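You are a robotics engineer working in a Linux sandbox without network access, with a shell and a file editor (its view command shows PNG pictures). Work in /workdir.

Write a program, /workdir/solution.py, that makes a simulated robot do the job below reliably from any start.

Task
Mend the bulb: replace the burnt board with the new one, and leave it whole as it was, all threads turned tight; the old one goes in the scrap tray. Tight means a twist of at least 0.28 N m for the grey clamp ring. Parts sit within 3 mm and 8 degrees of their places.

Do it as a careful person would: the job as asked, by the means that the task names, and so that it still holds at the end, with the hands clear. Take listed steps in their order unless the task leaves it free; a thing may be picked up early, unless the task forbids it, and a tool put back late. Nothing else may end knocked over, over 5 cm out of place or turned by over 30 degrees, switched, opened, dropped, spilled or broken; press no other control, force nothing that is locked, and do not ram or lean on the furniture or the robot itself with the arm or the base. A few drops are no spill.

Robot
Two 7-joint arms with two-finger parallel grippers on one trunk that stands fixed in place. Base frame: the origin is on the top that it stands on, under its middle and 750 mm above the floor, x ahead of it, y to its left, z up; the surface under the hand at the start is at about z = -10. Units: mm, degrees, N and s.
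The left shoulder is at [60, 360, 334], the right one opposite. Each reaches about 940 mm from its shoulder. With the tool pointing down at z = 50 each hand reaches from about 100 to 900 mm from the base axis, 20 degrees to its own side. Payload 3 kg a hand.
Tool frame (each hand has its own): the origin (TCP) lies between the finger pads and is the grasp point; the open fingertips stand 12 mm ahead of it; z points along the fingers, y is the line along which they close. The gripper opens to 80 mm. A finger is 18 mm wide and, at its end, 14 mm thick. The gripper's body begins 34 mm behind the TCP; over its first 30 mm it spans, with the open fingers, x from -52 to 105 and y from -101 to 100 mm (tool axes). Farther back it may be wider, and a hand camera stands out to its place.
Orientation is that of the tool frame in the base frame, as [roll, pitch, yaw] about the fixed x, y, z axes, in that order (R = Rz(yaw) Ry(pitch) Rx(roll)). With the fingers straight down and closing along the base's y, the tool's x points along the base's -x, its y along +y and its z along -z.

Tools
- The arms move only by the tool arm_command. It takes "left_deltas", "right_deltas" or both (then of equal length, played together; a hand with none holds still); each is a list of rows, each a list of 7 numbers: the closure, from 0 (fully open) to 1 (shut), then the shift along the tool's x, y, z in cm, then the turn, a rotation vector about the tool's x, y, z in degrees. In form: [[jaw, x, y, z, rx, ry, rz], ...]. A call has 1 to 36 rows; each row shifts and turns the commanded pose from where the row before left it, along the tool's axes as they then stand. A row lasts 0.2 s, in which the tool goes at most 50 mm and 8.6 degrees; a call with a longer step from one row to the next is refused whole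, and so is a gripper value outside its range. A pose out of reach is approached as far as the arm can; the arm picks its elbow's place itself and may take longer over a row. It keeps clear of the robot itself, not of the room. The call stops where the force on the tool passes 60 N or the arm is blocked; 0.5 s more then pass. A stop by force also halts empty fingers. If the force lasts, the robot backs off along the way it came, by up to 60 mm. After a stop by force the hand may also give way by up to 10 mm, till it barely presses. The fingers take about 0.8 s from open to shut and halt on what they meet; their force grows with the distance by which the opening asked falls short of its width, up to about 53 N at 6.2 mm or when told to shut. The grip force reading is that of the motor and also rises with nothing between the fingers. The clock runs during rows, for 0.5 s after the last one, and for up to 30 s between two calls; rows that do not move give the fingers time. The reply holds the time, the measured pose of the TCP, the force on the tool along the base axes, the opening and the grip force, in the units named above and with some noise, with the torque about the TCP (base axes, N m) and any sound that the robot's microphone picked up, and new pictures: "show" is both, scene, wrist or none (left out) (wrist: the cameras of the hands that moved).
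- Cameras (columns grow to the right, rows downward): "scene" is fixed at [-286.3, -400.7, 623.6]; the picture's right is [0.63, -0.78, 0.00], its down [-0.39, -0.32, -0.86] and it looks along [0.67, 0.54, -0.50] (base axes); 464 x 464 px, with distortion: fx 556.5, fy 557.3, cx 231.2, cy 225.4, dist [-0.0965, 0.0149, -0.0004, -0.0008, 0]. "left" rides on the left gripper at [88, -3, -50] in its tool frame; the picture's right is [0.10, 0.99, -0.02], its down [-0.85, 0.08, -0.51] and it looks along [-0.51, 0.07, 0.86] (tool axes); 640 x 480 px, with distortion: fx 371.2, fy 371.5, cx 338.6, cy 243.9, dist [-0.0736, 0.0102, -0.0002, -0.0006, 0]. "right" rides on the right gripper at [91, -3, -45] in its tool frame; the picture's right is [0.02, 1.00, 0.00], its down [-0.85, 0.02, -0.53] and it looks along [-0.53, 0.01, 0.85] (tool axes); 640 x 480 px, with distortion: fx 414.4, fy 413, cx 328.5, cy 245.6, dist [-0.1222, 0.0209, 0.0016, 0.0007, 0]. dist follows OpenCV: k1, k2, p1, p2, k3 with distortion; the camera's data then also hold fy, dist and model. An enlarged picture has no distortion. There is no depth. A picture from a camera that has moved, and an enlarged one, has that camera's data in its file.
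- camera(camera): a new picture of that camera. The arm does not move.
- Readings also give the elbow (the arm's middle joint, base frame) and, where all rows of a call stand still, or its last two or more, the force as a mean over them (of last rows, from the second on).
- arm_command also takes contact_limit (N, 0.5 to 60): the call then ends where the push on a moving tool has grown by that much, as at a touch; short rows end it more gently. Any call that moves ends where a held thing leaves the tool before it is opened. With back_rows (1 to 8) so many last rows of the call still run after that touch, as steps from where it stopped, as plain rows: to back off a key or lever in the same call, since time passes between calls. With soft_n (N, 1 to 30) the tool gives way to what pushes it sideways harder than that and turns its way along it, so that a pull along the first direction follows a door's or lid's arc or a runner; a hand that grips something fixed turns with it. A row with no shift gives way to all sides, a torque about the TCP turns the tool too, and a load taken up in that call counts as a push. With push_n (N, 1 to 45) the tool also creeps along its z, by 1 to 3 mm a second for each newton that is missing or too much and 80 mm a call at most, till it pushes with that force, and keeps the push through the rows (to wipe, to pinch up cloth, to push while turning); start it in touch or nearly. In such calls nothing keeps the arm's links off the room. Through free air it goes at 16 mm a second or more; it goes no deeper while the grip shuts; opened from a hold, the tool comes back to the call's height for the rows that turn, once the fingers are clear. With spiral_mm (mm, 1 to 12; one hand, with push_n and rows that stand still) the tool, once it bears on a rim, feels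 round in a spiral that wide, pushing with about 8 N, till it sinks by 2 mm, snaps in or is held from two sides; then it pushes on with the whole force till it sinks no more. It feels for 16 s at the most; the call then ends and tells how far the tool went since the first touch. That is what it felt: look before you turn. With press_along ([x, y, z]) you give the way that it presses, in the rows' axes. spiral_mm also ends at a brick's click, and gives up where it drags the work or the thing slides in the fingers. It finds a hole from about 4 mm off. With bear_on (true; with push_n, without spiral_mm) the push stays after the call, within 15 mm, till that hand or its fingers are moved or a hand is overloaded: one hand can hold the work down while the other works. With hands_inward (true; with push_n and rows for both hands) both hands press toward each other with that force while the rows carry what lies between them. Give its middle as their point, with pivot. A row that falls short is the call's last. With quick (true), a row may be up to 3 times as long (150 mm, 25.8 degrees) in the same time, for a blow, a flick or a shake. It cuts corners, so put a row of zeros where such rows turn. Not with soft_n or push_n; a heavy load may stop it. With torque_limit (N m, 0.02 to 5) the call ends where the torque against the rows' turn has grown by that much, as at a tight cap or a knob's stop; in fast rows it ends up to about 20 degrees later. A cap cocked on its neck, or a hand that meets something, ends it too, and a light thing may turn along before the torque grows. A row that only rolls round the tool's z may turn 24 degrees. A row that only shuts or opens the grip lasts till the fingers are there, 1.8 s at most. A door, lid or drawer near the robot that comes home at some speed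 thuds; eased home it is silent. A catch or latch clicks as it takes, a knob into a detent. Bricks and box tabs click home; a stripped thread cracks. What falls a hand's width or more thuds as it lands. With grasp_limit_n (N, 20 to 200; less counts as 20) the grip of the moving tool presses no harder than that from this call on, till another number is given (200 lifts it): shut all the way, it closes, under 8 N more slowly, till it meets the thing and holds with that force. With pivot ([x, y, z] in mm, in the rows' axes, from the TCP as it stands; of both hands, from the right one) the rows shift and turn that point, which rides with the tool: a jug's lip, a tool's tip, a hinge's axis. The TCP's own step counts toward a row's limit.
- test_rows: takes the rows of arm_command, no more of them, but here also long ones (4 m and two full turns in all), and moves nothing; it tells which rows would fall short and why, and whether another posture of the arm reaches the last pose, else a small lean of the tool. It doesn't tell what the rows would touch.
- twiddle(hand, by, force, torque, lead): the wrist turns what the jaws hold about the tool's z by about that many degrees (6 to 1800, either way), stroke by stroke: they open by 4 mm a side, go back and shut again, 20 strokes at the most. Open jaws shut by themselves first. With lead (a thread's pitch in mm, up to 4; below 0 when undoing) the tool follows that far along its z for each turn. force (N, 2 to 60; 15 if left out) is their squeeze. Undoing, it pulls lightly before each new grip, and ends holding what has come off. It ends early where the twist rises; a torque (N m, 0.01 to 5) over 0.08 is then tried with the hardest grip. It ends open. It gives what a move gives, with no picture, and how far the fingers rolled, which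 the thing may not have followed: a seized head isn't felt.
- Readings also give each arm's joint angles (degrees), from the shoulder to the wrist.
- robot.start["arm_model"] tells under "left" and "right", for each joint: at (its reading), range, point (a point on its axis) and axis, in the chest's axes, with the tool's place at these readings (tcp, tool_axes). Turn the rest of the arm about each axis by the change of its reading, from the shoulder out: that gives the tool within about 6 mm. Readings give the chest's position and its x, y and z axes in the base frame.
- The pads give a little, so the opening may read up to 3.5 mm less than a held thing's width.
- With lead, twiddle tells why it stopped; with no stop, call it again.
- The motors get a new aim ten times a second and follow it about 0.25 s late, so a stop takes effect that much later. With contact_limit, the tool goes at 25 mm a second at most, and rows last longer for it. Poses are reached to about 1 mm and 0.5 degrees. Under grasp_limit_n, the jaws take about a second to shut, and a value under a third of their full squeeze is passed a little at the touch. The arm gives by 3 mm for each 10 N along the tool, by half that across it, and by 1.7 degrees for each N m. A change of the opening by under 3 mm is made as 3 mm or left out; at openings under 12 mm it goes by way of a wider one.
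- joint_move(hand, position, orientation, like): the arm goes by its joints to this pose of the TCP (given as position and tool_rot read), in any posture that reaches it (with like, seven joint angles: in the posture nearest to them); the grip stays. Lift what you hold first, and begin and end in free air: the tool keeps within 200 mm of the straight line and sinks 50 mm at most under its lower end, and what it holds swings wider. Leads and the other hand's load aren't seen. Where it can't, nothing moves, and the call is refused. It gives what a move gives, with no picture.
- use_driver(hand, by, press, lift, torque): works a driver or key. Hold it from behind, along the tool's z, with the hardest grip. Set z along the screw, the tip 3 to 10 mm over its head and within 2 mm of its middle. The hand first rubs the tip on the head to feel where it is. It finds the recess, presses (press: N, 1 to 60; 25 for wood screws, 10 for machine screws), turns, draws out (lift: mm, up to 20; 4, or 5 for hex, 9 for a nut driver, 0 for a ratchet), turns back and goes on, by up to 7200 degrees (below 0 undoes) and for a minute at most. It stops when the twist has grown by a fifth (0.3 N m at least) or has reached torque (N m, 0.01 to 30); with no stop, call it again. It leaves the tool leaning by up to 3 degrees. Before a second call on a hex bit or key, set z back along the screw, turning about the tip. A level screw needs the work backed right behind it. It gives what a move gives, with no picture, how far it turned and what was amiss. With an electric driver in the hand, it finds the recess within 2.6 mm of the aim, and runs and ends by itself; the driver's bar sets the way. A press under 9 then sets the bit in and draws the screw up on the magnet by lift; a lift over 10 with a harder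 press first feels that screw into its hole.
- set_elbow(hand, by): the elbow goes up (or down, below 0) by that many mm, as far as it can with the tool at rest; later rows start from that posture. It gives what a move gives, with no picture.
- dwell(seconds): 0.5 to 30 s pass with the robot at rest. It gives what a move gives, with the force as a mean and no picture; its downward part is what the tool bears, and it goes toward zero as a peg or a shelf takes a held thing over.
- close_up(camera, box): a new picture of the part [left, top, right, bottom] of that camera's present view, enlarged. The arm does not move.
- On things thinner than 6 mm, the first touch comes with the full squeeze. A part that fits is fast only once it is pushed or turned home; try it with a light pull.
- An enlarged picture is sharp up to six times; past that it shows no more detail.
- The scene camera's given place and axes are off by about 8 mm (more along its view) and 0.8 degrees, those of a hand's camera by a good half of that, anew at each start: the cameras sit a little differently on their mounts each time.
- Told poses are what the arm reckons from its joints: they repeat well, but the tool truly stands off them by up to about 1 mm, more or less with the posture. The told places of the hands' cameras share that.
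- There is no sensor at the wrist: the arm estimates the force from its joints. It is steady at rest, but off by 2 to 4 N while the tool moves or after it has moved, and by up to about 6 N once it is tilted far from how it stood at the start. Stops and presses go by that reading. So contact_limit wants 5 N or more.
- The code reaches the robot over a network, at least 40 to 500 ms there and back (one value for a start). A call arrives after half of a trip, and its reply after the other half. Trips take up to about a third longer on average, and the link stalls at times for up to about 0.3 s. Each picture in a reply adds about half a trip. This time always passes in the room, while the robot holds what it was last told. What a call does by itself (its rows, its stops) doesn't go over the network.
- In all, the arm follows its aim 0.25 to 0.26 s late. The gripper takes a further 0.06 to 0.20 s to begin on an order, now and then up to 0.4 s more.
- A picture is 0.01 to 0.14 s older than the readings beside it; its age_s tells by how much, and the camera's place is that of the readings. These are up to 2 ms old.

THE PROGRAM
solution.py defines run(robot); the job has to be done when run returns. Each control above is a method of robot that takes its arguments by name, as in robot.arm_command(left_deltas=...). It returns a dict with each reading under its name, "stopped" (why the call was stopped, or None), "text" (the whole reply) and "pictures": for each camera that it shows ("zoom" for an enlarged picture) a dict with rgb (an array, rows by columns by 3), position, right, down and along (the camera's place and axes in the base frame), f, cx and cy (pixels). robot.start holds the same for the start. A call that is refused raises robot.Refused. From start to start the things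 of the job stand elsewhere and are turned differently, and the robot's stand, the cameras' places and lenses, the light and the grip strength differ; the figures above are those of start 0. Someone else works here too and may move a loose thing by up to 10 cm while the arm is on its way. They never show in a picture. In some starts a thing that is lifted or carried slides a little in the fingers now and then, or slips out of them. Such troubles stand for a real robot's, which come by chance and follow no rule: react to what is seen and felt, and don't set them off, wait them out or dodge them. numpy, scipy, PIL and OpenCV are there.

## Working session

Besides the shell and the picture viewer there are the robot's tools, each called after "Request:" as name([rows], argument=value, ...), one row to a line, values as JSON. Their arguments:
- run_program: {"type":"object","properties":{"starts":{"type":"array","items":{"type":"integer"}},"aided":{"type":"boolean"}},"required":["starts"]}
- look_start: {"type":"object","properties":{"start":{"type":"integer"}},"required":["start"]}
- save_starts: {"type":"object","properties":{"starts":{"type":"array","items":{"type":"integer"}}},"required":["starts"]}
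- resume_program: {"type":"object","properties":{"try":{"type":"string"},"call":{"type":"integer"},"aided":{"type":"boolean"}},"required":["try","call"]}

Start 0 reads:
clock: 0.0
left_position: [528.0, 184.0, 304.5]
left_tool_rot: [180.0, 0.0, 180.0]
left_contact_force: [0.0, 0.1, 0.1]
left_moment: [-0.01, 0.0, 0.0]
left_grip_width: 80.1
left_grip_force: 0.1
left_joint angles: [14.0, -6.4, 6.5, 130.2, 0.9, 56.1, 20.0]
left_elbow: [102.9, 339.9, 656.9]
right_position: [541.8, -174.1, 300.1]
right_tool_rot: [180.0, 0.0, 180.0]
right_contact_force: [0.1, -0.1, 0.0]
right_moment: [0.02, -0.01, 0.0]
right_grip_width: 80.1
right_grip_force: 0.1
right_joint angles: [15.5, -3.3, 5.5, 127.4, 0.4, 55.9, 20.8]
right_elbow: [119.0, -334.8, 653.9]
chest position: [0.1, 0.1, 334.1]
chest axes: [[1.0, 0.0, 0.0], [0.0, 1.0, 0.0], [0.0, 0.0, 1.0]]
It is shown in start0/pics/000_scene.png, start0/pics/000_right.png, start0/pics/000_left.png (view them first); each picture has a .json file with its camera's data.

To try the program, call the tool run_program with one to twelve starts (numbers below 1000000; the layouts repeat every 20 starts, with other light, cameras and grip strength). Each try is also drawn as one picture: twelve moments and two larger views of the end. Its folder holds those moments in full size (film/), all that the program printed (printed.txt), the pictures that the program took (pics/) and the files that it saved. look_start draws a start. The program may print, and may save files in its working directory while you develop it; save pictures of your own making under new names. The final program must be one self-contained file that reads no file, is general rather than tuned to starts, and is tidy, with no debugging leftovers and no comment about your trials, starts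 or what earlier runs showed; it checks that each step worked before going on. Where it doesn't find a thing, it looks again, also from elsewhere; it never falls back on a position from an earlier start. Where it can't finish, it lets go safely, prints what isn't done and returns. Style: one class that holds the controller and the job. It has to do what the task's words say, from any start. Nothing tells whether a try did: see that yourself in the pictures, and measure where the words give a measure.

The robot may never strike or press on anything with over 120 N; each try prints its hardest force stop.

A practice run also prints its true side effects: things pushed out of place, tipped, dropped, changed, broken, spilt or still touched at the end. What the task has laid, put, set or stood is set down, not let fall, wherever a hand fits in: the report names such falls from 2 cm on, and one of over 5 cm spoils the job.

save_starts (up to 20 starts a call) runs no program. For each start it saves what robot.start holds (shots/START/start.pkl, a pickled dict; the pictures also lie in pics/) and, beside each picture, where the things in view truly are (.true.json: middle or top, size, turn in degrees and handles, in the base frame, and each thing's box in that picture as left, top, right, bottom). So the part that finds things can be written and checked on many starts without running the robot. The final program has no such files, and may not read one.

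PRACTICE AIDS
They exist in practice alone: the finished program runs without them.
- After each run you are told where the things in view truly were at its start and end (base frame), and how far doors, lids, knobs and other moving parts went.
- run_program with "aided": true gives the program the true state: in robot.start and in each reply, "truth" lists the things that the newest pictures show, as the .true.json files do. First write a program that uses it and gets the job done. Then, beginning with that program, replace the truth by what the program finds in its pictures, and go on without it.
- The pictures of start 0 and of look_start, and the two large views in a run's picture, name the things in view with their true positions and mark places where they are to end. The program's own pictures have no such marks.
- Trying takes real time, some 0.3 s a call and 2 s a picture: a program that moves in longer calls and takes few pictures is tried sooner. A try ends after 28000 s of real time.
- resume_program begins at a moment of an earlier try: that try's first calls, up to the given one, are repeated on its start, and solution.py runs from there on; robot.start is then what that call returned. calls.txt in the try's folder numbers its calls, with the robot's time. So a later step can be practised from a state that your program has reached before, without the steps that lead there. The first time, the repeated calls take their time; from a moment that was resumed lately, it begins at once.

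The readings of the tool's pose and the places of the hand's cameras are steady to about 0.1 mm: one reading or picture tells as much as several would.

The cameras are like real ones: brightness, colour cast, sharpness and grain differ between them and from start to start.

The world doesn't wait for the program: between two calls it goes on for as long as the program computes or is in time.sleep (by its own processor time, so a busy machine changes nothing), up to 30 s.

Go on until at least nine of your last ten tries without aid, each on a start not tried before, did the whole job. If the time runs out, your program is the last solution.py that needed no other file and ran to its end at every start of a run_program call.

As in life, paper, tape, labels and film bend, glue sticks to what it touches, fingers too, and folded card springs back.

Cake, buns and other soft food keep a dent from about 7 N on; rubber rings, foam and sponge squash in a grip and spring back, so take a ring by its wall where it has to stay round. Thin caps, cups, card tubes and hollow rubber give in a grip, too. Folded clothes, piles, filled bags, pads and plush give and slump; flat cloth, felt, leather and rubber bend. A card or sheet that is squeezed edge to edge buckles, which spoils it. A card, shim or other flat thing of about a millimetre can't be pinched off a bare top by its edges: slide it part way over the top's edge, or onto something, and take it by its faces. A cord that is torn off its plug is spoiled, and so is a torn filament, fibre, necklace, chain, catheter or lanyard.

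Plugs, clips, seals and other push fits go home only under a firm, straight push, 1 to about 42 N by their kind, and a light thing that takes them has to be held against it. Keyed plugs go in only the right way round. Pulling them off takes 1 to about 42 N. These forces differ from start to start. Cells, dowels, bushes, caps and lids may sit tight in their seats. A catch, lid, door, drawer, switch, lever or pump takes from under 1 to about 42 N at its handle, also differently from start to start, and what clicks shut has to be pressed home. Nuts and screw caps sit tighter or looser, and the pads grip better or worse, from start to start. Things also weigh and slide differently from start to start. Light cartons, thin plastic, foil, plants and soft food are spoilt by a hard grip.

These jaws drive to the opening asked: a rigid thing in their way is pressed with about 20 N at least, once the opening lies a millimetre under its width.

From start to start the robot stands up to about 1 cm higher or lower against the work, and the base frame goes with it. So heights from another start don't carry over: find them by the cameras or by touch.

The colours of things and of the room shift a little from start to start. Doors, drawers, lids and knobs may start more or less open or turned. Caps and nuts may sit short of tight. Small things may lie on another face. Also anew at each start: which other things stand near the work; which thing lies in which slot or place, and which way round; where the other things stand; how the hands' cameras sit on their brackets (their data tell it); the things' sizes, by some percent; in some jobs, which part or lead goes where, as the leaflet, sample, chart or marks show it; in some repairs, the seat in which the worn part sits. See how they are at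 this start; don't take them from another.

```bash
cd /workdir && ls -laR . | head -50 && cat start0/pics/*.json
```

```text
.:
total 16
drwxr-xr-x  4 agent agent 4096 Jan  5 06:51 .
drwxr-xr-x 22 root  root  4096 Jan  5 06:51 ..
drwxr-xr-x  2 agent agent 4096 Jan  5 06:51 pics
drwxr-xr-x  3 agent agent 4096 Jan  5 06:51 start0

./pics:
total 8
drwxr-xr-x 2 agent agent 4096 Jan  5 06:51 .
drwxr-xr-x 4 agent agent 4096 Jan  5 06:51 ..

./start0:
total 12
drwxr-xr-x 3 agent agent 4096 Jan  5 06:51 .
drwxr-xr-x 4 agent agent 4096 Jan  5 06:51 ..
drwxr-xr-x 2 agent agent 4096 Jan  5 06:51 pics

./start0/pics:
total 1028
drwxr-xr-x 2 agent agent   4096 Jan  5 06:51 .
drwxr-xr-x 3 agent agent   4096 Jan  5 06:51 ..
-rw-r--r-- 1 agent agent    274 Jan  1  1970 000_left.json
-rw-r--r-- 1 agent agent 393673 Jan  1  1970 000_left.png
-rw-r--r-- 1 agent agent    273 Jan  1  1970 000_right.json
-rw-r--r-- 1 agent agent 283602 Jan  1  1970 000_right.png
-rw-r--r-- 1 agent agent    275 Jan  1  1970 000_scene.json
-rw-r--r-- 1 agent agent 345971 Jan  1  1970 000_scene.png
{"position": [440.5, 181.7, 353.8], "right": [-0.1065, 0.9942, 0.0145], "down": [0.8546, 0.0841, 0.5125], "along": [0.5083, 0.067, -0.8586], "f": 371.2, "cx": 338.6, "cy": 243.9, "fy": 371.5, "dist": [-0.0736, 0.0102, -0.0002, -0.0006, 0], "model": "radial", "age_s": 0.035}{"position": [450.1, -178.6, 345.2], "right": [-0.0216, 0.9998, 0.0011], "down": [0.8469, 0.0177, 0.5315], "along": [0.5313, 0.0124, -0.847], "f": 414.4, "cx": 328.5, "cy": 245.6, "fy": 413.0, "dist": [-0.1222, 0.0209, 0.0016, 0.0007, 0], "model": "radial", "age_s": 0.052}{"position": [-286.3, -400.7, 623.6], "right": [0.6265, -0.7794, 0.0], "down": [-0.393, -0.3159, -0.8636], "along": [0.6731, 0.541, -0.5042], "f": 556.5, "cx": 231.2, "cy": 225.4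, "fy": 557.3, "dist": [-0.0965, 0.0149, -0.0004, -0.0008, 0], "model": "radial", "age_s": 0.029}
```

View /workdir/start0/pics/000_scene.png

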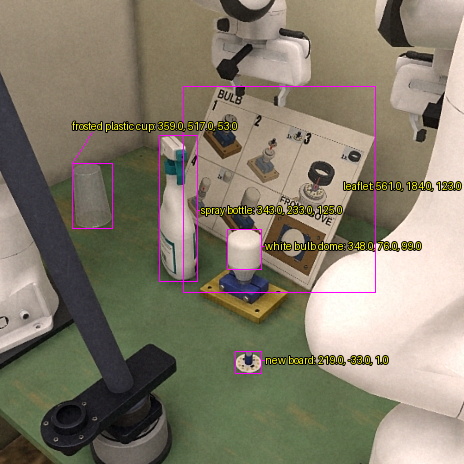

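View /workdir/start0/pics/000_right.png

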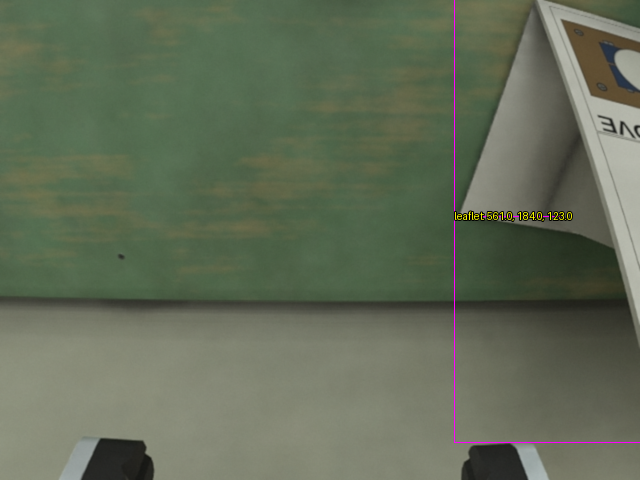

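View /workdir/start0/pics/000_left.png

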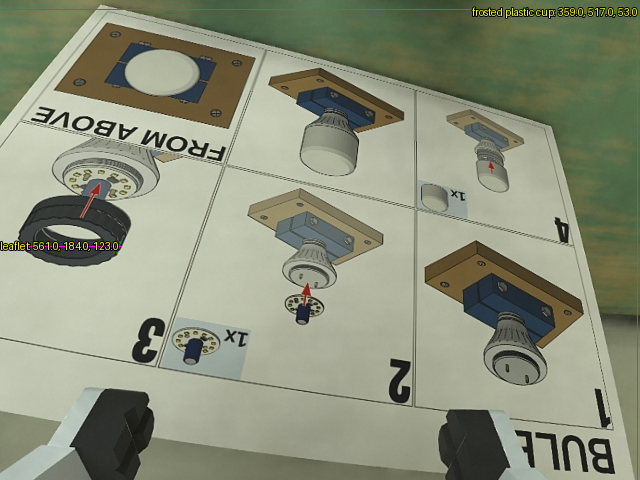

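Request:
save_starts(starts=[0,1,2,3,4,5,6,7,8,9])

```text
shots/0: start.pkl, pics/000_scene.true.json, pics/000_right.true.json, pics/000_left.true.json
shots/1: start.pkl, pics/000_scene.true.json, pics/000_right.true.json, pics/000_left.true.json
shots/2: start.pkl, pics/000_scene.true.json, pics/000_right.true.json, pics/000_left.true.json
shots/3: start.pkl, pics/000_scene.true.json, pics/000_right.true.json, pics/000_left.true.json
shots/4: start.pkl, pics/000_scene.true.json, pics/000_right.true.json, pics/000_left.true.json
shots/5: start.pkl, pics/000_scene.true.json, pics/000_right.true.json, pics/000_left.true.json
shots/6: start.pkl, pics/000_scene.true.json, pics/000_right.true.json, pics/000_left.true.json
shots/7: start.pkl, pics/000_scene.true.json, pics/000_right.true.json, pics/000_left.true.json
shots/8: start.pkl, pics/000_scene.true.json, pics/000_right.true.json, pics/000_left.true.json
shots/9: start.pkl, pics/000_scene.true.json, pics/000_right.true.json, pics/000_left.true.json
```

Request:
look_start(start=1)

```text
clock: 0.0
left_position: [374.8, 557.3, 401.2]
left_tool_rot: [180.0, 0.0, -180.0]
left_contact_force: [0.0, 0.0, 0.0]
left_moment: [0.0, 0.0, 0.0]
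left_grip_width: 80.0
left_grip_force: 0.0
left_joint angles: [-29.9, -33.9, -1.8, 141.0, -1.1, 72.9, -31.1]
left_elbow: [-35.0, 308.9, 642.0]
right_position: [552.8, 88.7, 352.8]
right_tool_rot: [-179.9, 0.0, 179.9]
right_contact_force: [0.1, 0.0, 0.0]
right_moment: [-0.01, 0.01, 0.0]
right_grip_width: 80.0
right_grip_force: 0.0
right_joint angles: [38.5, 20.6, 4.6, 87.6, -1.8, 71.9, 43.4]
right_elbow: [203.1, -238.0, 601.1]
chest position: [-0.1, 0.1, 334.0]
chest axes: [[1.0, -0.0003, 0.0], [0.0003, 1.0, 0.0], [0.0, 0.0, 1.0]]
pictures: runs/002_start1/pics/000_scene.png, runs/002_start1/pics/000_right.png, runs/002_start1/pics/000_left.png
```

Request:
save_starts(starts=[10,11,12,13,14,15,16,17,18,19])

```text
shots/10: start.pkl, pics/000_scene.true.json, pics/000_right.true.json, pics/000_left.true.json
shots/11: start.pkl, pics/000_scene.true.json, pics/000_right.true.json, pics/000_left.true.json
shots/12: start.pkl, pics/000_scene.true.json, pics/000_right.true.json, pics/000_left.true.json
shots/13: start.pkl, pics/000_scene.true.json, pics/000_right.true.json, pics/000_left.true.json
shots/14: start.pkl, pics/000_scene.true.json, pics/000_right.true.json, pics/000_left.true.json
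shots/15: start.pkl, pics/000_scene.true.json, pics/000_right.true.json, pics/000_left.true.json
shots/16: start.pkl, pics/000_scene.true.json, pics/000_right.true.json, pics/000_left.true.json
shots/17: start.pkl, pics/000_scene.true.json, pics/000_right.true.json, pics/000_left.true.json
shots/18: start.pkl, pics/000_scene.true.json, pics/000_right.true.json, pics/000_left.true.json
shots/19: start.pkl, pics/000_scene.true.json, pics/000_right.true.json, pics/000_left.true.json
```

```bash
cd /workdir && cat shots/0/pics/*.true.json; echo; python3 -c "
import pickle
d=pickle.load(open('shots/0/start.pkl','rb'))
for k,v in d.items():
    if k!='pictures': print(k, v)
for k,v in d['pictures'].items():
    print(k,{a:(b if a!='rgb' else b.shape) for a,b in v.items()})
"; nproc; free -g; python3 -c "import cv2,scipy,numpy;print(cv2.__version__,scipy.__version__,numpy.__version__)"; pip list 2>/dev/null
```

```text
{"time_s": 0.0, "things": [{"name": "new board", "centre": [219.0, -33.0, 1.0], "size": [41.0, 41.0, 22.0], "yaw": -15.0, "tilt": 0, "foot_top_z": [-10.0, 12.0]}, {"name": "white bulb dome", "centre": [348.0, 76.0, 99.0], "size": [60.0, 60.0, 49.0], "yaw": -89.0, "tilt": 0, "foot_top_z": [75.0, 124.0]}, {"name": "leaflet", "centre": [561.0, 184.0, 123.0], "size": [421.0, 193.0, 266.0], "yaw": -98.0, "tilt": 0, "foot_top_z": [-10.0, 256.0], "box": [-2, 9, 637, 487]}, {"name": "spray bottle", "centre": [343.0, 233.0, 125.0], "size": [111.0, 58.0, 270.0], "yaw": 62.0, "tilt": 0, "foot_top_z": [-10.0, 260.0]}, {"name": "frosted plastic cup", "centre": [359.0, 517.0, 53.0], "size": [82.0, 82.0, 126.0], "yaw": 87.0, "tilt": 0, "foot_top_z": [-10.0, 116.0], "box": [669, -11, 679, 32]}]}{"time_s": 0.0, "things": [{"name": "new board", "centre": [219.0, -33.0, 1.0], "size":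 [41.0, 41.0, 22.0], "yaw": -15.0, "tilt": 0, "foot_top_z": [-10.0, 12.0]}, {"name": "white bulb dome", "centre": [348.0, 76.0, 99.0], "size": [60.0, 60.0, 49.0], "yaw": -89.0, "tilt": 0, "foot_top_z": [75.0, 124.0]}, {"name": "leaflet", "centre": [561.0, 184.0, 123.0], "size": [421.0, 193.0, 266.0], "yaw": -98.0, "tilt": 0, "foot_top_z": [-10.0, 256.0], "box": [454, -6, 669, 442]}, {"name": "spray bottle", "centre": [343.0, 233.0, 125.0], "size": [111.0, 58.0, 270.0], "yaw": 62.0, "tilt": 0, "foot_top_z": [-10.0, 260.0]}, {"name": "frosted plastic cup", "centre": [359.0, 517.0, 53.0], "size": [82.0, 82.0, 126.0], "yaw": 87.0, "tilt": 0, "foot_top_z": [-10.0, 116.0]}]}{"time_s": 0.0, "things": [{"name": "new board", "centre": [219.0, -33.0, 1.0], "size": [41.0, 41.0, 22.0], "yaw": -15.0, "tilt": 0, "foot_top_z": [-10.0, 12.0], "box": [235, 351, 261, 373]}, {"name": "white bulb dome", "centre": [348.0, 76.0, 99.0], "size": [60.0, 60.0, 49.0], "yaw": -89.0, "tilt": 0, "foot_top_z": [75.0, 124.0], "box": [227, 229, 261, 269]}, {"name": "leaflet", "centre": [561.0, 184.0, 123.0], "size": [421.0, 193.0, 266.0], "yaw": -98.0, "tilt": 0, "foot_top_z": [-10.0, 256.0], "box": [183, 86, 375, 292]}, {"name": "spray bottle", "centre": [343.0, 233.0, 125.0], "size": [111.0, 58.0, 270.0], "yaw": 62.0, "tilt": 0, "foot_top_z": [-10.0, 260.0], "box": [159, 135, 197, 281]}, {"name": "frosted plastic cup", "centre": [359.0, 517.0, 53.0], "size": [82.0, 82.0, 126.0], "yaw": 87.0, "tilt": 0, "foot_top_z": [-10.0, 116.0], "box": [72, 163, 112, 228]}]}
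stopped None
text clock: 0.0
left_position: [528.0, 184.0, 304.5]
left_tool_rot: [180.0, 0.0, 180.0]
left_contact_force: [0.0, 0.1, 0.1]
left_moment: [-0.01, 0.0, 0.0]
left_grip_width: 80.1
left_grip_force: 0.1
left_joint angles: [14.0, -6.4, 6.5, 130.2, 0.9, 56.1, 20.0]
left_elbow: [102.9, 339.9, 656.9]
right_position: [541.8, -174.1, 300.1]
right_tool_rot: [180.0, 0.0, 180.0]
right_contact_force: [0.1, -0.1, 0.0]
right_moment: [0.02, -0.01, 0.0]
right_grip_width: 80.1
right_grip_force: 0.1
right_joint angles: [15.5, -3.3, 5.5, 127.4, 0.4, 55.9, 20.8]
right_elbow: [119.0, -334.8, 653.9]
chest position: [0.1, 0.1, 334.1]
chest axes: [[1.0, 0.0, 0.0], [0.0, 1.0, 0.0], [0.0, 0.0, 1.0]]
clock 0.0
left_position [528.0, 184.0, 304.5]
left_tool_rot [180.0, 0.0, 180.0]
left_contact_force [0.0, 0.1, 0.1]
left_moment [-0.01, 0.0, 0.0]
left_grip_width 80.1
left_grip_force 0.1
left_joint angles [14.0, -6.4, 6.5, 130.2, 0.9, 56.1, 20.0]
left_elbow [102.9, 339.9, 656.9]
right_position [541.8, -174.1, 300.1]
right_tool_rot [180.0, 0.0, 180.0]
right_contact_force [0.1, -0.1, 0.0]
right_moment [0.02, -0.01, 0.0]
right_grip_width 80.1
right_grip_force 0.1
right_joint angles [15.5, -3.3, 5.5, 127.4, 0.4, 55.9, 20.8]
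right_elbow [119.0, -334.8, 653.9]
chest position [0.1, 0.1, 334.1]
chest axes [[1.0, 0.0, 0.0], [0.0, 1.0, 0.0], [0.0, 0.0, 1.0]]
arm_model {'left': {'at': [14.02, -6.36, 6.45, 130.22, 0.87, 56.06, 19.99], 'range': [[-164.0, 164.0], [-99.0, 99.0], [-164.0, 164.0], [6.0, 174.0], [-164.0, 164.0], [-33.0, 179.0], [-209.0, 119.0]], 'point': [[60.0, 360.0, 0.0], [60.0, 360.0, 0.0], [26.0, 368.5, 314.1], [102.8, 339.7, 323.2], [445.2, 214.1, 177.5], [445.2, 214.1, 177.5], [528.0, 184.0, 70.5]], 'axis': [[0.0, 0.0, -1.0], [0.2423, 0.9702, 0.0], [0.1075, -0.0268, -0.9938], [0.3491, 0.937, 0.0125], [-0.7802, 0.2833, 0.5578], [0.3412, 0.94, -0.0002], [-0.0006, 0.0005, 1.0]], 'slides': [False, False, False, False, False, False, False], 'tcp': [528.1, 184.0, -29.5], 'tool_axes': [[-1.0, -0.0007, -0.0006], [-0.0007, 1.0, -0.0005], [0.0006, -0.0005, -1.0]]}, 'right': {'at': [15.51, -3.3, 5.52, 127.4, 0.37, 55.89, 20.82], 'range': [[-164.0, 164.0], [-99.0, 99.0], [-164.0, 164.0], [6.0, 174.0], [-164.0, 164.0], [-33.0, 179.0], [-209.0, 119.0]], 'point': [[60.0, -360.0, 0.0], [60.0, -360.0, 0.0], [42.5, -364.9, 315.5], [119.4, -335.3, 320.2], [459.6, -205.4, 173.1], [459.6, -205.4, 173.1], [541.8, -174.2, 66.1]], 'axis': [[0.0, 0.0, 1.0], [-0.2674, 0.9636, 0.0], [-0.0554, -0.0154, 0.9983], [-0.3587, 0.9335, -0.0055], [0.7739, 0.294, -0.561], [-0.3553, 0.9348, -0.0001], [-0.0002, -0.0002, -1.0]], 'slides': [False, False, False, False, False, False, False], 'tcp': [541.8, -174.2, -33.9], 'tool_axes': [[-1.0, 0.0003, 0.0002], [0.0003, 1.0, -0.0002], [-0.0002, -0.0002, -1.0]]}}
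scene {'position': array([-286.3, -400.7,  623.6]), 'right': array([ 0.6265, -0.7794,  0.    ]), 'down': array([-0.393 , -0.3159, -0.8636]), 'along': array([ 0.6731,  0.541 , -0.5042]), 'f': 556.5, 'cx': 231.2, 'cy': 225.4, 'fy': 557.3, 'dist': array([-0.0965,  0.0149, -0.0004, -0.0008,  0.    ]), 'model': 'radial', 'age_s': 0.029, 'rgb': (464, 464, 3)}
right {'position': array([ 450.1, -178.6,  345.2]), 'right': array([-0.0216,  0.9998,  0.0011]), 'down': array([0.8469, 0.0177, 0.5315]), 'along': array([ 0.5313,  0.0124, -0.847 ]), 'f': 414.4, 'cx': 328.5, 'cy': 245.6, 'fy': 413.0, 'dist': array([-0.1222,  0.0209,  0.0016,  0.0007,  0.    ]), 'model': 'radial', 'age_s': 0.052, 'rgb': (480, 640, 3)}
left {'position': array([440.5, 181.7, 353.8]), 'right': array([-0.1065,  0.9942,  0.0145]), 'down': array([0.8546, 0.0841, 0.5125]), 'along': array([ 0.5083,  0.067 , -0.8586]), 'f': 371.2, 'cx': 338.6, 'cy': 243.9, 'fy': 371.5, 'dist': array([-0.0736,  0.0102, -0.0002, -0.0006,  0.    ]), 'model': 'radial', 'age_s': 0.035, 'rgb': (480, 640, 3)}
2
               total        used        free      shared  buff/cache   available
Mem:               3           0           3           0           0           3
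Swap:              0           0           0
4.12.0 1.16.1 2.3.5
```

```bash
cd /workdir && ls . shots && python3 -c "
import pickle,json,numpy as np,cv2
ims=[]
for s in range(20):
    d=pickle.load(open(f'shots/{s}/start.pkl','rb'))
    t=json.load(open(f'shots/{s}/pics/000_scene.true.json'))
    print(s,'L',d['left_position'],'R',d['right_position'],'cam',d['pictures']['scene']['position'],d['pictures']['scene']['along'],d['pictures']['scene']['f'],d['pictures']['scene']['rgb'].shape)
    for x in t['things']: print('    ',x)
    im=d['pictures']['scene']['rgb'][:,:,::-1].copy()
    im=cv2.resize(im,(464,464))
    cv2.putText(im,str(s),(5,25),0,0.9,(0,255,255),2)
    ims.append(im)
for k in range(2):
    a=ims[k*10:k*10+10]+[ims[0]*0]*2
    cv2.imwrite(f'pics/sc{k}.png',np.vstack([np.hstack(a[i*4:i*4+4]) for i in range(3)]))
"
```

```text
.:
pics
runs
shots
start0

shots:
0
1
10
11
12
13
14
15
16
17
18
19
2
3
4
5
6
7
8
9
0 L [528.0, 184.0, 304.5] R [541.8, -174.1, 300.1] cam [-286.3 -400.7  623.6] [ 0.6731  0.541  -0.5042] 556.5 (464, 464, 3)
     {'name': 'new board', 'centre': [219.0, -33.0, 1.0], 'size': [41.0, 41.0, 22.0], 'yaw': -15.0, 'tilt': 0, 'foot_top_z': [-10.0, 12.0], 'box': [235, 351, 261, 373]}
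     {'name': 'white bulb dome', 'centre': [348.0, 76.0, 99.0], 'size': [60.0, 60.0, 49.0], 'yaw': -89.0, 'tilt': 0, 'foot_top_z': [75.0, 124.0], 'box': [227, 229, 261, 269]}
     {'name': 'leaflet', 'centre': [561.0, 184.0, 123.0], 'size': [421.0, 193.0, 266.0], 'yaw': -98.0, 'tilt': 0, 'foot_top_z': [-10.0, 256.0], 'box': [183, 86, 375, 292]}
     {'name': 'spray bottle', 'centre': [343.0, 233.0, 125.0], 'size': [111.0, 58.0, 270.0], 'yaw': 62.0, 'tilt': 0, 'foot_top_z': [-10.0, 260.0], 'box': [159, 135, 197, 281]}
     {'name': 'frosted plastic cup', 'centre': [359.0, 517.0, 53.0], 'size': [82.0, 82.0, 126.0], 'yaw': 87.0, 'tilt': 0, 'foot_top_z': [-10.0, 116.0], 'box': [72, 163, 112, 228]}
1 L [374.8, 557.3, 401.2] R [552.8, 88.7, 352.8] cam [-228.2 -285.5  706. ] [ 0.5462  0.5886 -0.5961] 460.7 (464, 464, 3)
     {'name': 'new board', 'centre': [156.0, 207.0, 7.0], 'size': [39.0, 39.0, 21.0], 'yaw': 146.0, 'tilt': 0, 'foot_top_z': [-4.0, 17.0], 'box': [207, 330, 226, 346]}
     {'name': 'white bulb dome', 'centre': [281.0, 245.0, 101.0], 'size': [57.0, 57.0, 47.0], 'yaw': -86.0, 'tilt': 0, 'foot_top_z': [77.0, 124.0], 'box': [234, 249, 262, 282]}
     {'name': 'scrap tray', 'top': [285.0, -19.0, 1.0], 'size': [98.0, 74.0], 'yaw': 67.0}
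     {'name': 'leaflet', 'centre': [465.0, 175.0, 131.0], 'size': [426.0, 196.0, 269.0], 'yaw': -89.0, 'tilt': 0, 'foot_top_z': [-4.0, 266.0], 'box': [233, 137, 449, 351]}
     {'name': 'copper armature', 'centre': [570.0, -179.0, 53.0], 'size': [49.0, 49.0, 113.0], 'yaw': 89.0, 'tilt': 0, 'foot_top_z': [-4.0, 109.0], 'box': [481, 309, 496, 336]}
2 L [479.5, 313.8, 349.2] R [604.8, -115.8, 388.3] cam [ 12.4 630.7 780.1] [ 0.4748 -0.5951 -0.6484] 556.5 (464, 464, 3)
     {'name': 'new board', 'centre': [279.0, -21.0, 9.0], 'size': [40.0, 40.0, 21.0], 'yaw': 95.0, 'tilt': 0, 'foot_top_z': [-1.0, 20.0], 'box': [331, 303, 353, 320]}
     {'name': 'white bulb dome', 'centre': [373.0, 116.0, 104.0], 'size': [57.0, 57.0, 47.0], 'yaw': -88.0, 'tilt': 0, 'foot_top_z': [80.0, 127.0], 'box': [242, 274, 277, 316]}
     {'name': 'scrap tray', 'top': [359.0, -54.0, 3.0], 'size': [97.0, 73.0], 'yaw': 91.0}
     {'name': 'leaflet', 'centre': [545.0, 40.0, 124.0], 'size': [396.0, 182.0, 250.0], 'yaw': -92.0, 'tilt': 0, 'foot_top_z': [-1.0, 249.0], 'box': [99, 113, 304, 352]}
     {'name': 'copper armature', 'centre': [307.0, 277.0, 57.0], 'size': [51.0, 51.0, 117.0], 'yaw': -122.0, 'tilt': 0, 'foot_top_z': [-1.0, 116.0], 'box': [214, 370, 248, 420]}
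     {'name': 'spray bottle', 'centre': [456.0, -331.0, 134.0], 'size': [111.0, 58.0, 270.0], 'yaw': -139.0, 'tilt': 0, 'foot_top_z': [-1.0, 269.0], 'box': [320, 92, 376, 205]}
3 L [507.1, 285.3, 327.0] R [526.4, -108.2, 393.1] cam [  8.6 699.7 674.1] [ 0.5349 -0.6629 -0.5238] 562.0 (464, 464, 3)
     {'name': 'new board', 'centre': [363.0, -131.0, 8.0], 'size': [37.0, 37.0, 20.0], 'yaw': 66.0, 'tilt': 0, 'foot_top_z': [-2.0, 17.0], 'box': [358, 292, 377, 307]}
     {'name': 'white bulb dome', 'centre': [342.0, 142.0, 97.0], 'size': [54.0, 54.0, 45.0], 'yaw': -96.0, 'tilt': 0, 'foot_top_z': [74.0, 119.0], 'box': [283, 320, 319, 362]}
     {'name': 'scrap tray', 'top': [355.0, -24.0, 2.0], 'size': [103.0, 73.0], 'yaw': -93.0}
     {'name': 'leaflet', 'centre': [615.0, 197.0, 131.0], 'size': [421.0, 193.0, 266.0], 'yaw': -99.0, 'tilt': 0, 'foot_top_z': [-2.0, 263.0], 'box': [4, 158, 276, 422]}
     {'name': 'spray bottle', 'centre': [520.0, 572.0, 133.0], 'size': [111.0, 58.0, 270.0], 'yaw': -67.0, 'tilt': 0, 'foot_top_z': [-2.0, 267.0], 'box': [-4, 408, 36, 486]}
     {'name': 'scrap tray', 'centre': [355.0, -24.0, 10.0], 'size': [113.0, 82.0, 25.0], 'yaw': -93.0, 'tilt': 0, 'foot_top_z': [-2.0, 23.0], 'box': [311, 299, 377, 353]}
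4 L [436.7, 510.9, 331.1] R [547.4, 80.8, 382.7] cam [ -460.4 -1381.6  1447.4] [ 0.2983  0.7396 -0.6033] 556.5 (464, 464, 3)
     {'name': 'new board', 'centre': [135.0, 184.0, 10.0], 'size': [40.0, 40.0, 21.0], 'yaw': 162.0, 'tilt': 0, 'foot_top_z': [-1.0, 20.0], 'box': [218, 264, 228, 273]}
     {'name': 'white bulb dome', 'centre': [214.0, 138.0, 106.0], 'size': [58.0, 58.0, 48.0], 'yaw': -93.0, 'tilt': 0, 'foot_top_z': [82.0, 130.0], 'box': [238, 241, 254, 260]}
     {'name': 'frosted plastic cup', 'centre': [358.0, 568.0, 62.0], 'size': [82.0, 82.0, 126.0], 'yaw': 117.0, 'tilt': 0, 'foot_top_z': [-1.0, 125.0], 'box': [229, 179, 246, 210]}
     {'name': 'leaflet', 'centre': [432.0, 144.0, 135.0], 'size': [431.0, 198.0, 273.0], 'yaw': -80.0, 'tilt': 0, 'foot_top_z': [-1.0, 272.0], 'box': [244, 201, 348, 295]}
     {'name': 'copper armature', 'centre': [213.0, 504.0, 53.0], 'size': [47.0, 47.0, 108.0], 'yaw': -25.0, 'tilt': 0, 'foot_top_z': [-1.0, 107.0], 'box': [207, 200, 217, 221]}
5 L [464.6, 250.7, 353.5] R [619.4, -305.0, 360.1] cam [  69.6    7.  1047.4] [ 0.195   0.0207 -0.9806] 573.3 (464, 464, 3)
     {'name': 'new board', 'centre': [271.0, -130.0, 7.0], 'size': [39.0, 39.0, 20.0], 'yaw': -104.0, 'tilt': 0, 'foot_top_z': [-3.0, 17.0], 'box': [326, 235, 347, 255]}
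     {'name': 'white bulb dome', 'centre': [314.0, 74.0, 99.0], 'size': [56.0, 56.0, 46.0], 'yaw': -86.0, 'tilt': 0, 'foot_top_z': [76.0, 122.0], 'box': [210, 181, 244, 218]}
     {'name': 'scrap tray', 'top': [387.0, -35.0, 1.0], 'size': [93.0, 78.0], 'yaw': 45.0}
     {'name': 'leaflet', 'centre': [581.0, 108.0, 125.0], 'size': [406.0, 186.0, 256.0], 'yaw': -86.0, 'tilt': 0, 'foot_top_z': [-3.0, 253.0], 'box': [112, -22, 350, 127]}
6 L [432.6, 364.0, 394.7] R [529.4, -51.4, 309.3] cam [ 28.5 691.8 702.3] [ 0.3662 -0.7232 -0.5856] 438.8 (464, 464, 3)
     {'name': 'new board', 'centre': [263.0, 64.0, 7.0], 'size': [42.0, 42.0, 22.0], 'yaw': -37.0, 'tilt': 0, 'foot_top_z': [-5.0, 18.0], 'box': [252, 308, 272, 324]}
     {'name': 'white bulb dome', 'centre': [374.0, 157.0, 108.0], 'size': [61.0, 61.0, 51.0], 'yaw': -96.0, 'tilt': 0, 'foot_top_z': [82.0, 133.0], 'box': [176, 272, 208, 309]}
     {'name': 'scrap tray', 'top': [313.0, -57.0, 0.0], 'size': [94.0, 72.0], 'yaw': -99.0}
     {'name': 'leaflet', 'centre': [632.0, 117.0, 139.0], 'size': [453.0, 208.0, 286.0], 'yaw': -95.0, 'tilt': 0, 'foot_top_z': [-5.0, 282.0], 'box': [-9, 129, 201, 365]}
     {'name': 'spray bottle', 'centre': [491.0, 534.0, 130.0], 'size': [111.0, 58.0, 270.0], 'yaw': 102.0, 'tilt': 0, 'foot_top_z': [-5.0, 265.0], 'box': [-8, 388, 40, 468]}
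     {'name': 'frosted plastic cup', 'centre': [504.0, -303.0, 58.0], 'size': [82.0, 82.0, 126.0], 'yaw': 137.0, 'tilt': 0, 'foot_top_z': [-5.0, 121.0], 'box': [223, 164, 251, 215]}
     {'name': 'scrap tray', 'centre': [313.0, -57.0, 8.0], 'size': [103.0, 80.0, 25.0], 'yaw': -99.0, 'tilt': 0, 'foot_top_z': [-5.0, 20.0], 'box': [239, 253, 288, 293]}
     {'name': 'copper armature', 'centre': [266.0, 287.0, 48.0], 'size': [45.0, 45.0, 104.0], 'yaw': 71.0, 'tilt': 0, 'foot_top_z': [-5.0, 100.0], 'box': [196, 360, 222, 401]}
7 L [524.9, 335.9, 407.7] R [665.1, -187.5, 392.7] cam [ -152.4 -1261.6  1093.6] [ 0.3399  0.749  -0.5688] 550.9 (464, 464, 3)
     {'name': 'white bulb dome', 'centre': [364.0, 65.0, 104.0], 'size': [61.0, 61.0, 50.0], 'yaw': -91.0, 'tilt': 0, 'foot_top_z': [79.0, 129.0], 'box': [191, 224, 211, 247]}
     {'name': 'scrap tray', 'top': [294.0, -99.0, -4.0], 'size': [107.0, 74.0], 'yaw': -43.0}
     {'name': 'leaflet', 'centre': [627.0, -32.0, 115.0], 'size': [388.0, 178.0, 245.0], 'yaw': -88.0, 'tilt': 0, 'foot_top_z': [-8.0, 237.0], 'box': [237, 165, 344, 302]}
     {'name': 'frosted plastic cup', 'centre': [420.0, -340.0, 55.0], 'size': [82.0, 82.0, 126.0], 'yaw': 63.0, 'tilt': 0, 'foot_top_z': [-8.0, 118.0], 'box': [262, 298, 291, 350]}
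8 L [424.0, 499.7, 379.7] R [484.7, -23.1, 415.6] cam [ -53.  -288.9  806.6] [ 0.4674  0.554  -0.6889] 473.6 (464, 464, 3)
     {'name': 'new board', 'centre': [275.0, 36.0, 7.0], 'size': [42.0, 42.0, 22.0], 'yaw': 122.0, 'tilt': 0, 'foot_top_z': [-4.0, 18.0], 'box': [243, 364, 266, 384]}
     {'name': 'white bulb dome', 'centre': [327.0, 232.0, 108.0], 'size': [61.0, 61.0, 51.0], 'yaw': -87.0, 'tilt': 0, 'foot_top_z': [83.0, 134.0], 'box': [193, 247, 225, 284]}
     {'name': 'scrap tray', 'top': [407.0, 61.0, 0.0], 'size': [95.0, 72.0], 'yaw': -86.0}
     {'name': 'spray bottle', 'centre': [505.0, 591.0, 131.0], 'size': [111.0, 58.0, 270.0], 'yaw': -71.0, 'tilt': 0, 'foot_top_z': [-4.0, 266.0], 'box': [151, 96, 199, 198]}
     {'name': 'leaflet', 'centre': [577.0, 221.0, 135.0], 'size': [439.0, 201.0, 278.0], 'yaw': -88.0, 'tilt': 0, 'foot_top_z': [-4.0, 274.0], 'box': [204, 106, 416, 319]}
     {'name': 'scrap tray', 'centre': [407.0, 61.0, 8.0], 'size': [105.0, 81.0, 23.0], 'yaw': -86.0, 'tilt': 0, 'foot_top_z': [-4.0, 19.0], 'box': [264, 300, 325, 353]}
9 L [584.1, 148.6, 315.6] R [446.0, -350.9, 401.9] cam [ 80.8 -85.7 998.1] [ 0.2404  0.0388 -0.9699] 532.5 (464, 464, 3)
     {'name': 'new board', 'centre': [342.0, -104.0, 3.0], 'size': [41.0, 41.0, 22.0], 'yaw': 141.0, 'tilt': 0, 'foot_top_z': [-8.0, 14.0], 'box': [257, 214, 278, 235]}
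     {'name': 'white bulb dome', 'centre': [323.0, 32.0, 101.0], 'size': [60.0, 60.0, 49.0], 'yaw': -95.0, 'tilt': 0, 'foot_top_z': [77.0, 126.0], 'box': [175, 191, 210, 228]}
     {'name': 'scrap tray', 'top': [313.0, -275.0, -4.0], 'size': [106.0, 71.0], 'yaw': -88.0}
     {'name': 'leaflet', 'centre': [554.0, 118.0, 121.0], 'size': [409.0, 188.0, 259.0], 'yaw': -83.0, 'tilt': 0, 'foot_top_z': [-8.0, 251.0], 'box': [45, 13, 284, 157]}
     {'name': 'copper armature', 'centre': [313.0, 170.0, 47.0], 'size': [47.0, 47.0, 109.0], 'yaw': -55.0, 'tilt': 0, 'foot_top_z': [-8.0, 101.0], 'box': [111, 200, 136, 225]}
     {'name': 'scrap tray', 'centre': [313.0, -275.0, 3.0], 'size': [117.0, 79.0, 22.0], 'yaw': -88.0, 'tilt': 0, 'foot_top_z': [-8.0, 14.0], 'box': [321, 227, 384, 274]}
10 L [436.8, 510.2, 370.8] R [559.6, 42.4, 359.6] cam [ 106.6 -550.8  453.2] [ 0.4061  0.8517 -0.3313] 512.3 (464, 464, 3)
     {'name': 'new board', 'centre': [307.0, 162.0, 11.0], 'size': [42.0, 42.0, 22.0], 'yaw': -83.0, 'tilt': 0, 'foot_top_z': [-1.0, 22.0], 'box': [144, 331, 168, 351]}
     {'name': 'white bulb dome', 'centre': [342.0, 273.0, 112.0], 'size': [61.0, 61.0, 51.0], 'yaw': -84.0, 'tilt': 0, 'foot_top_z': [86.0, 137.0], 'box': [134, 240, 169, 277]}
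     {'name': 'scrap tray', 'top': [370.0, -30.0, 3.0], 'size': [99.0, 70.0], 'yaw': -70.0}
     {'name': 'spray bottle', 'centre': [538.0, 61.0, 134.0], 'size': [111.0, 58.0, 270.0], 'yaw': 14.0, 'tilt': 0, 'foot_top_z': [-1.0, 269.0], 'box': [279, 184, 336, 353]}
     {'name': 'leaflet', 'centre': [518.0, 391.0, 123.0], 'size': [390.0, 179.0, 246.0], 'yaw': -73.0, 'tilt': 0, 'foot_top_z': [-1.0, 246.0], 'box': [140, 148, 303, 317]}
     {'name': 'frosted plastic cup', 'centre': [513.0, -218.0, 62.0], 'size': [82.0, 82.0, 126.0], 'yaw': -19.0, 'tilt': 0, 'foot_top_z': [-1.0, 125.0], 'box': [376, 351, 452, 472]}
     {'name': 'scrap tray', 'centre': [370.0, -30.0, 12.0], 'size': [109.0, 78.0, 24.0], 'yaw': -70.0, 'tilt': 0, 'foot_top_z': [-1.0, 24.0], 'box': [195, 361, 284, 426]}
11 L [520.8, 301.0, 326.6] R [531.0, -182.2, 359.4] cam [ 134.1 -622.8  718.9] [ 0.2303  0.7536 -0.6157] 427.4 (464, 464, 3)
     {'name': 'new board', 'centre': [358.0, -70.0, 3.0], 'size': [39.0, 39.0, 20.0], 'yaw': 74.0, 'tilt': 0, 'foot_top_z': [-7.0, 13.0], 'box': [246, 320, 263, 336]}
     {'name': 'white bulb dome', 'centre': [292.0, 78.0, 96.0], 'size': [56.0, 56.0, 47.0], 'yaw': -87.0, 'tilt': 0, 'foot_top_z': [72.0, 119.0], 'box': [193, 241, 219, 271]}
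     {'name': 'scrap tray', 'top': [182.0, -15.0, -3.0], 'size': [105.0, 78.0], 'yaw': -130.0}
     {'name': 'leaflet', 'centre': [568.0, -22.0, 124.0], 'size': [415.0, 190.0, 262.0], 'yaw': -85.0, 'tilt': 0, 'foot_top_z': [-7.0, 255.0], 'box': [258, 149, 448, 376]}
12 L [468.1, 443.9, 382.1] R [481.7, -57.5, 371.5] cam [-104.8  269.  1032.3] [ 0.3942 -0.2451 -0.8857] 532.5 (464, 464, 3)
     {'name': 'new board', 'centre': [215.0, 12.0, 7.0], 'size': [37.0, 37.0, 20.0], 'yaw': 19.0, 'tilt': 0, 'foot_top_z': [-3.0, 17.0], 'box': [255, 275, 273, 292]}
     {'name': 'white bulb dome', 'centre': [201.0, 126.0, 96.0], 'size': [54.0, 54.0, 45.0], 'yaw': -85.0, 'tilt': 0, 'foot_top_z': [74.0, 119.0], 'box': [205, 284, 234, 317]}
     {'name': 'scrap tray', 'top': [168.0, -100.0, 1.0], 'size': [97.0, 79.0], 'yaw': 43.0}
     {'name': 'leaflet', 'centre': [415.0, 111.0, 121.0], 'size': [393.0, 180.0, 248.0], 'yaw': -91.0, 'tilt': 0, 'foot_top_z': [-3.0, 245.0], 'box': [52, 109, 274, 289]}
13 L [520.6, 422.7, 399.6] R [554.9, -119.3, 321.7] cam [ -97.4  152.  1050. ] [ 0.3574 -0.0227 -0.9337] 419.1 (464, 464, 3)
     {'name': 'new board', 'centre': [136.0, 31.0, 8.0], 'size': [39.0, 39.0, 20.0], 'yaw': 91.0, 'tilt': 0, 'foot_top_z': [-2.0, 18.0], 'box': [282, 284, 297, 299]}
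     {'name': 'white bulb dome', 'centre': [279.0, 129.0, 100.0], 'size': [56.0, 56.0, 46.0], 'yaw': -88.0, 'tilt': 0, 'foot_top_z': [77.0, 124.0], 'box': [236, 214, 259, 241]}
     {'name': 'scrap tray', 'top': [290.0, -54.0, 2.0], 'size': [98.0, 72.0], 'yaw': 162.0}
     {'name': 'spray bottle', 'centre': [516.0, -152.0, 133.0], 'size': [111.0, 58.0, 270.0], 'yaw': -140.0, 'tilt': 0, 'foot_top_z': [-2.0, 268.0], 'box': [323, 85, 375, 173]}
     {'name': 'leaflet', 'centre': [446.0, 241.0, 121.0], 'size': [390.0, 179.0, 246.0], 'yaw': -88.0, 'tilt': 0, 'foot_top_z': [-2.0, 244.0], 'box': [110, 113, 277, 223]}
     {'name': 'scrap tray', 'centre': [290.0, -54.0, 11.0], 'size': [108.0, 80.0, 26.0], 'yaw': 162.0, 'tilt': 0, 'foot_top_z': [-2.0, 23.0], 'box': [297, 209, 334, 253]}
14 L [517.9, 436.5, 318.5] R [483.8, -34.7, 318.8] cam [-251.  -308.2  740.9] [ 0.5861  0.4655 -0.6632] 460.4 (464, 464, 3)
     {'name': 'new board', 'centre': [257.0, -37.0, 2.0], 'size': [38.0, 38.0, 20.0], 'yaw': 28.0, 'tilt': 0, 'foot_top_z': [-8.0, 12.0], 'box': [275, 319, 294, 334]}
     {'name': 'white bulb dome', 'centre': [234.0, 158.0, 93.0], 'size': [55.0, 55.0, 46.0], 'yaw': -92.0, 'tilt': 0, 'foot_top_z': [70.0, 116.0], 'box': [186, 241, 215, 273]}
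     {'name': 'scrap tray', 'top': [121.0, -10.0, -4.0], 'size': [95.0, 71.0], 'yaw': -166.0}
     {'name': 'leaflet', 'centre': [485.0, 121.0, 118.0], 'size': [398.0, 183.0, 251.0], 'yaw': -89.0, 'tilt': 0, 'foot_top_z': [-8.0, 243.0], 'box': [195, 113, 387, 293]}
15 L [521.1, 407.7, 356.8] R [481.1, -60.8, 375.5] cam [-345.8 -536.7 1002.5] [ 0.5102  0.5746 -0.6399] 562.0 (464, 464, 3)
     {'name': 'new board', 'centre': [185.0, 50.0, 2.0], 'size': [42.0, 42.0, 22.0], 'yaw': -121.0, 'tilt': 0, 'foot_top_z': [-9.0, 13.0], 'box': [237, 354, 255, 370]}
     {'name': 'white bulb dome', 'centre': [314.0, 143.0, 102.0], 'size': [61.0, 61.0, 50.0], 'yaw': -86.0, 'tilt': 0, 'foot_top_z': [77.0, 127.0], 'box': [247, 264, 274, 296]}
     {'name': 'scrap tray', 'top': [405.0, 21.0, -6.0], 'size': [101.0, 78.0], 'yaw': -96.0}
     {'name': 'spray bottle', 'centre': [588.0, -208.0, 125.0], 'size': [111.0, 58.0, 270.0], 'yaw': 151.0, 'tilt': 0, 'foot_top_z': [-9.0, 260.0], 'box': [452, 278, 476, 323]}
     {'name': 'leaflet', 'centre': [575.0, 180.0, 124.0], 'size': [424.0, 194.0, 268.0], 'yaw': -87.0, 'tilt': 0, 'foot_top_z': [-9.0, 258.0], 'box': [240, 137, 372, 316]}
     {'name': 'copper armature', 'centre': [358.0, 289.0, 46.0], 'size': [48.0, 48.0, 111.0], 'yaw': 149.0, 'tilt': 0, 'foot_top_z': [-9.0, 101.0], 'box': [224, 241, 242, 275]}
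     {'name': 'scrap tray', 'centre': [405.0, 21.0, 2.0], 'size': [111.0, 87.0, 23.0], 'yaw': -96.0, 'tilt': 0, 'foot_top_z': [-9.0, 14.0], 'box': [295, 295, 350, 341]}
16 L [562.4, 341.8, 325.0] R [526.7, -159.8, 366.2] cam [ -786.6 -1020.7   806.8] [ 0.6477  0.6509 -0.396 ] 573.3 (464, 464, 3)
     {'name': 'white bulb dome', 'centre': [233.0, 148.0, 102.0], 'size': [59.0, 59.0, 48.0], 'yaw': -90.0, 'tilt': 0, 'foot_top_z': [78.0, 126.0], 'box': [190, 243, 209, 266]}
     {'name': 'scrap tray', 'top': [182.0, -143.0, -1.0], 'size': [106.0, 79.0], 'yaw': 17.0}
     {'name': 'leaflet', 'centre': [395.0, 194.0, 118.0], 'size': [390.0, 179.0, 246.0], 'yaw': -96.0, 'tilt': 0, 'foot_top_z': [-5.0, 241.0], 'box': [173, 176, 289, 295]}
17 L [454.1, 374.6, 330.7] R [599.1, 1.9, 387.2] cam [-360.2 -287.7 1035.6] [ 0.615   0.325  -0.7184] 550.9 (464, 464, 3)
     {'name': 'new board', 'centre': [267.0, 104.0, 9.0], 'size': [38.0, 38.0, 20.0], 'yaw': 14.0, 'tilt': 0, 'foot_top_z': [-1.0, 19.0], 'box': [212, 304, 229, 318]}
     {'name': 'white bulb dome', 'centre': [331.0, 192.0, 99.0], 'size': [55.0, 55.0, 45.0], 'yaw': -95.0, 'tilt': 0, 'foot_top_z': [77.0, 122.0], 'box': [186, 237, 211, 267]}
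     {'name': 'scrap tray', 'top': [330.0, -80.0, 4.0], 'size': [104.0, 77.0], 'yaw': -106.0}
     {'name': 'leaflet', 'centre': [562.0, 241.0, 139.0], 'size': [443.0, 203.0, 280.0], 'yaw': -102.0, 'tilt': 0, 'foot_top_z': [-1.0, 279.0], 'box': [145, 92, 319, 274]}
     {'name': 'copper armature', 'centre': [369.0, 347.0, 50.0], 'size': [44.0, 44.0, 102.0], 'yaw': -100.0, 'tilt': 0, 'foot_top_z': [-1.0, 102.0], 'box': [146, 217, 163, 247]}
     {'name': 'frosted plastic cup', 'centre': [515.0, -262.0, 62.0], 'size': [82.0, 82.0, 126.0], 'yaw': -45.0, 'tilt': 0, 'foot_top_z': [-1.0, 125.0], 'box': [389, 247, 421, 306]}
18 L [544.7, 131.0, 298.0] R [557.4, -256.1, 337.5] cam [-608.3 -743.1  516.5] [ 0.7532  0.5999 -0.2699] 556.5 (464, 464, 3)
     {'name': 'new board', 'centre': [235.0, -100.0, 3.0], 'size': [39.0, 39.0, 20.0], 'yaw': -179.0, 'tilt': 0, 'foot_top_z': [-8.0, 13.0], 'box': [241, 323, 259, 336]}
     {'name': 'white bulb dome', 'centre': [245.0, 66.0, 95.0], 'size': [56.0, 56.0, 46.0], 'yaw': -90.0, 'tilt': 0, 'foot_top_z': [72.0, 118.0], 'box': [180, 256, 206, 283]}
     {'name': 'leaflet', 'centre': [430.0, 79.0, 129.0], 'size': [433.0, 199.0, 274.0], 'yaw': -100.0, 'tilt': 0, 'foot_top_z': [-8.0, 266.0], 'box': [159, 166, 304, 323]}
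19 L [578.4, 214.2, 380.1] R [541.6, -197.1, 356.1] cam [   8.9  -72.3 1001.6] [ 0.3156  0.1313 -0.9398] 361.7 (464, 464, 3)
     {'name': 'new board', 'centre': [204.0, -117.0, 4.0], 'size': [40.0, 40.0, 21.0], 'yaw': -104.0, 'tilt': 0, 'foot_top_z': [-7.0, 14.0], 'box': [272, 292, 286, 306]}
     {'name': 'white bulb dome', 'centre': [326.0, 74.0, 100.0], 'size': [58.0, 58.0, 48.0], 'yaw': -86.0, 'tilt': 0, 'foot_top_z': [76.0, 124.0], 'box': [221, 211, 243, 237]}
     {'name': 'scrap tray', 'top': [394.0, -65.0, -3.0], 'size': [108.0, 77.0], 'yaw': -75.0}
     {'name': 'leaflet', 'centre': [575.0, 142.0, 135.0], 'size': [448.0, 206.0, 283.0], 'yaw': -85.0, 'tilt': 0, 'foot_top_z': [-7.0, 277.0], 'box': [166, 65, 339, 207]}
     {'name': 'copper armature', 'centre': [422.0, -261.0, 46.0], 'size': [45.0, 45.0, 105.0], 'yaw': 93.0, 'tilt': 0, 'foot_top_z': [-7.0, 98.0], 'box': [347, 236, 363, 252]}
     {'name': 'scrap tray', 'centre': [394.0, -65.0, 5.0], 'size': [118.0, 86.0, 23.0], 'yaw': -75.0, 'tilt': 0, 'foot_top_z': [-7.0, 16.0], 'box': [264, 215, 307, 249]}
```

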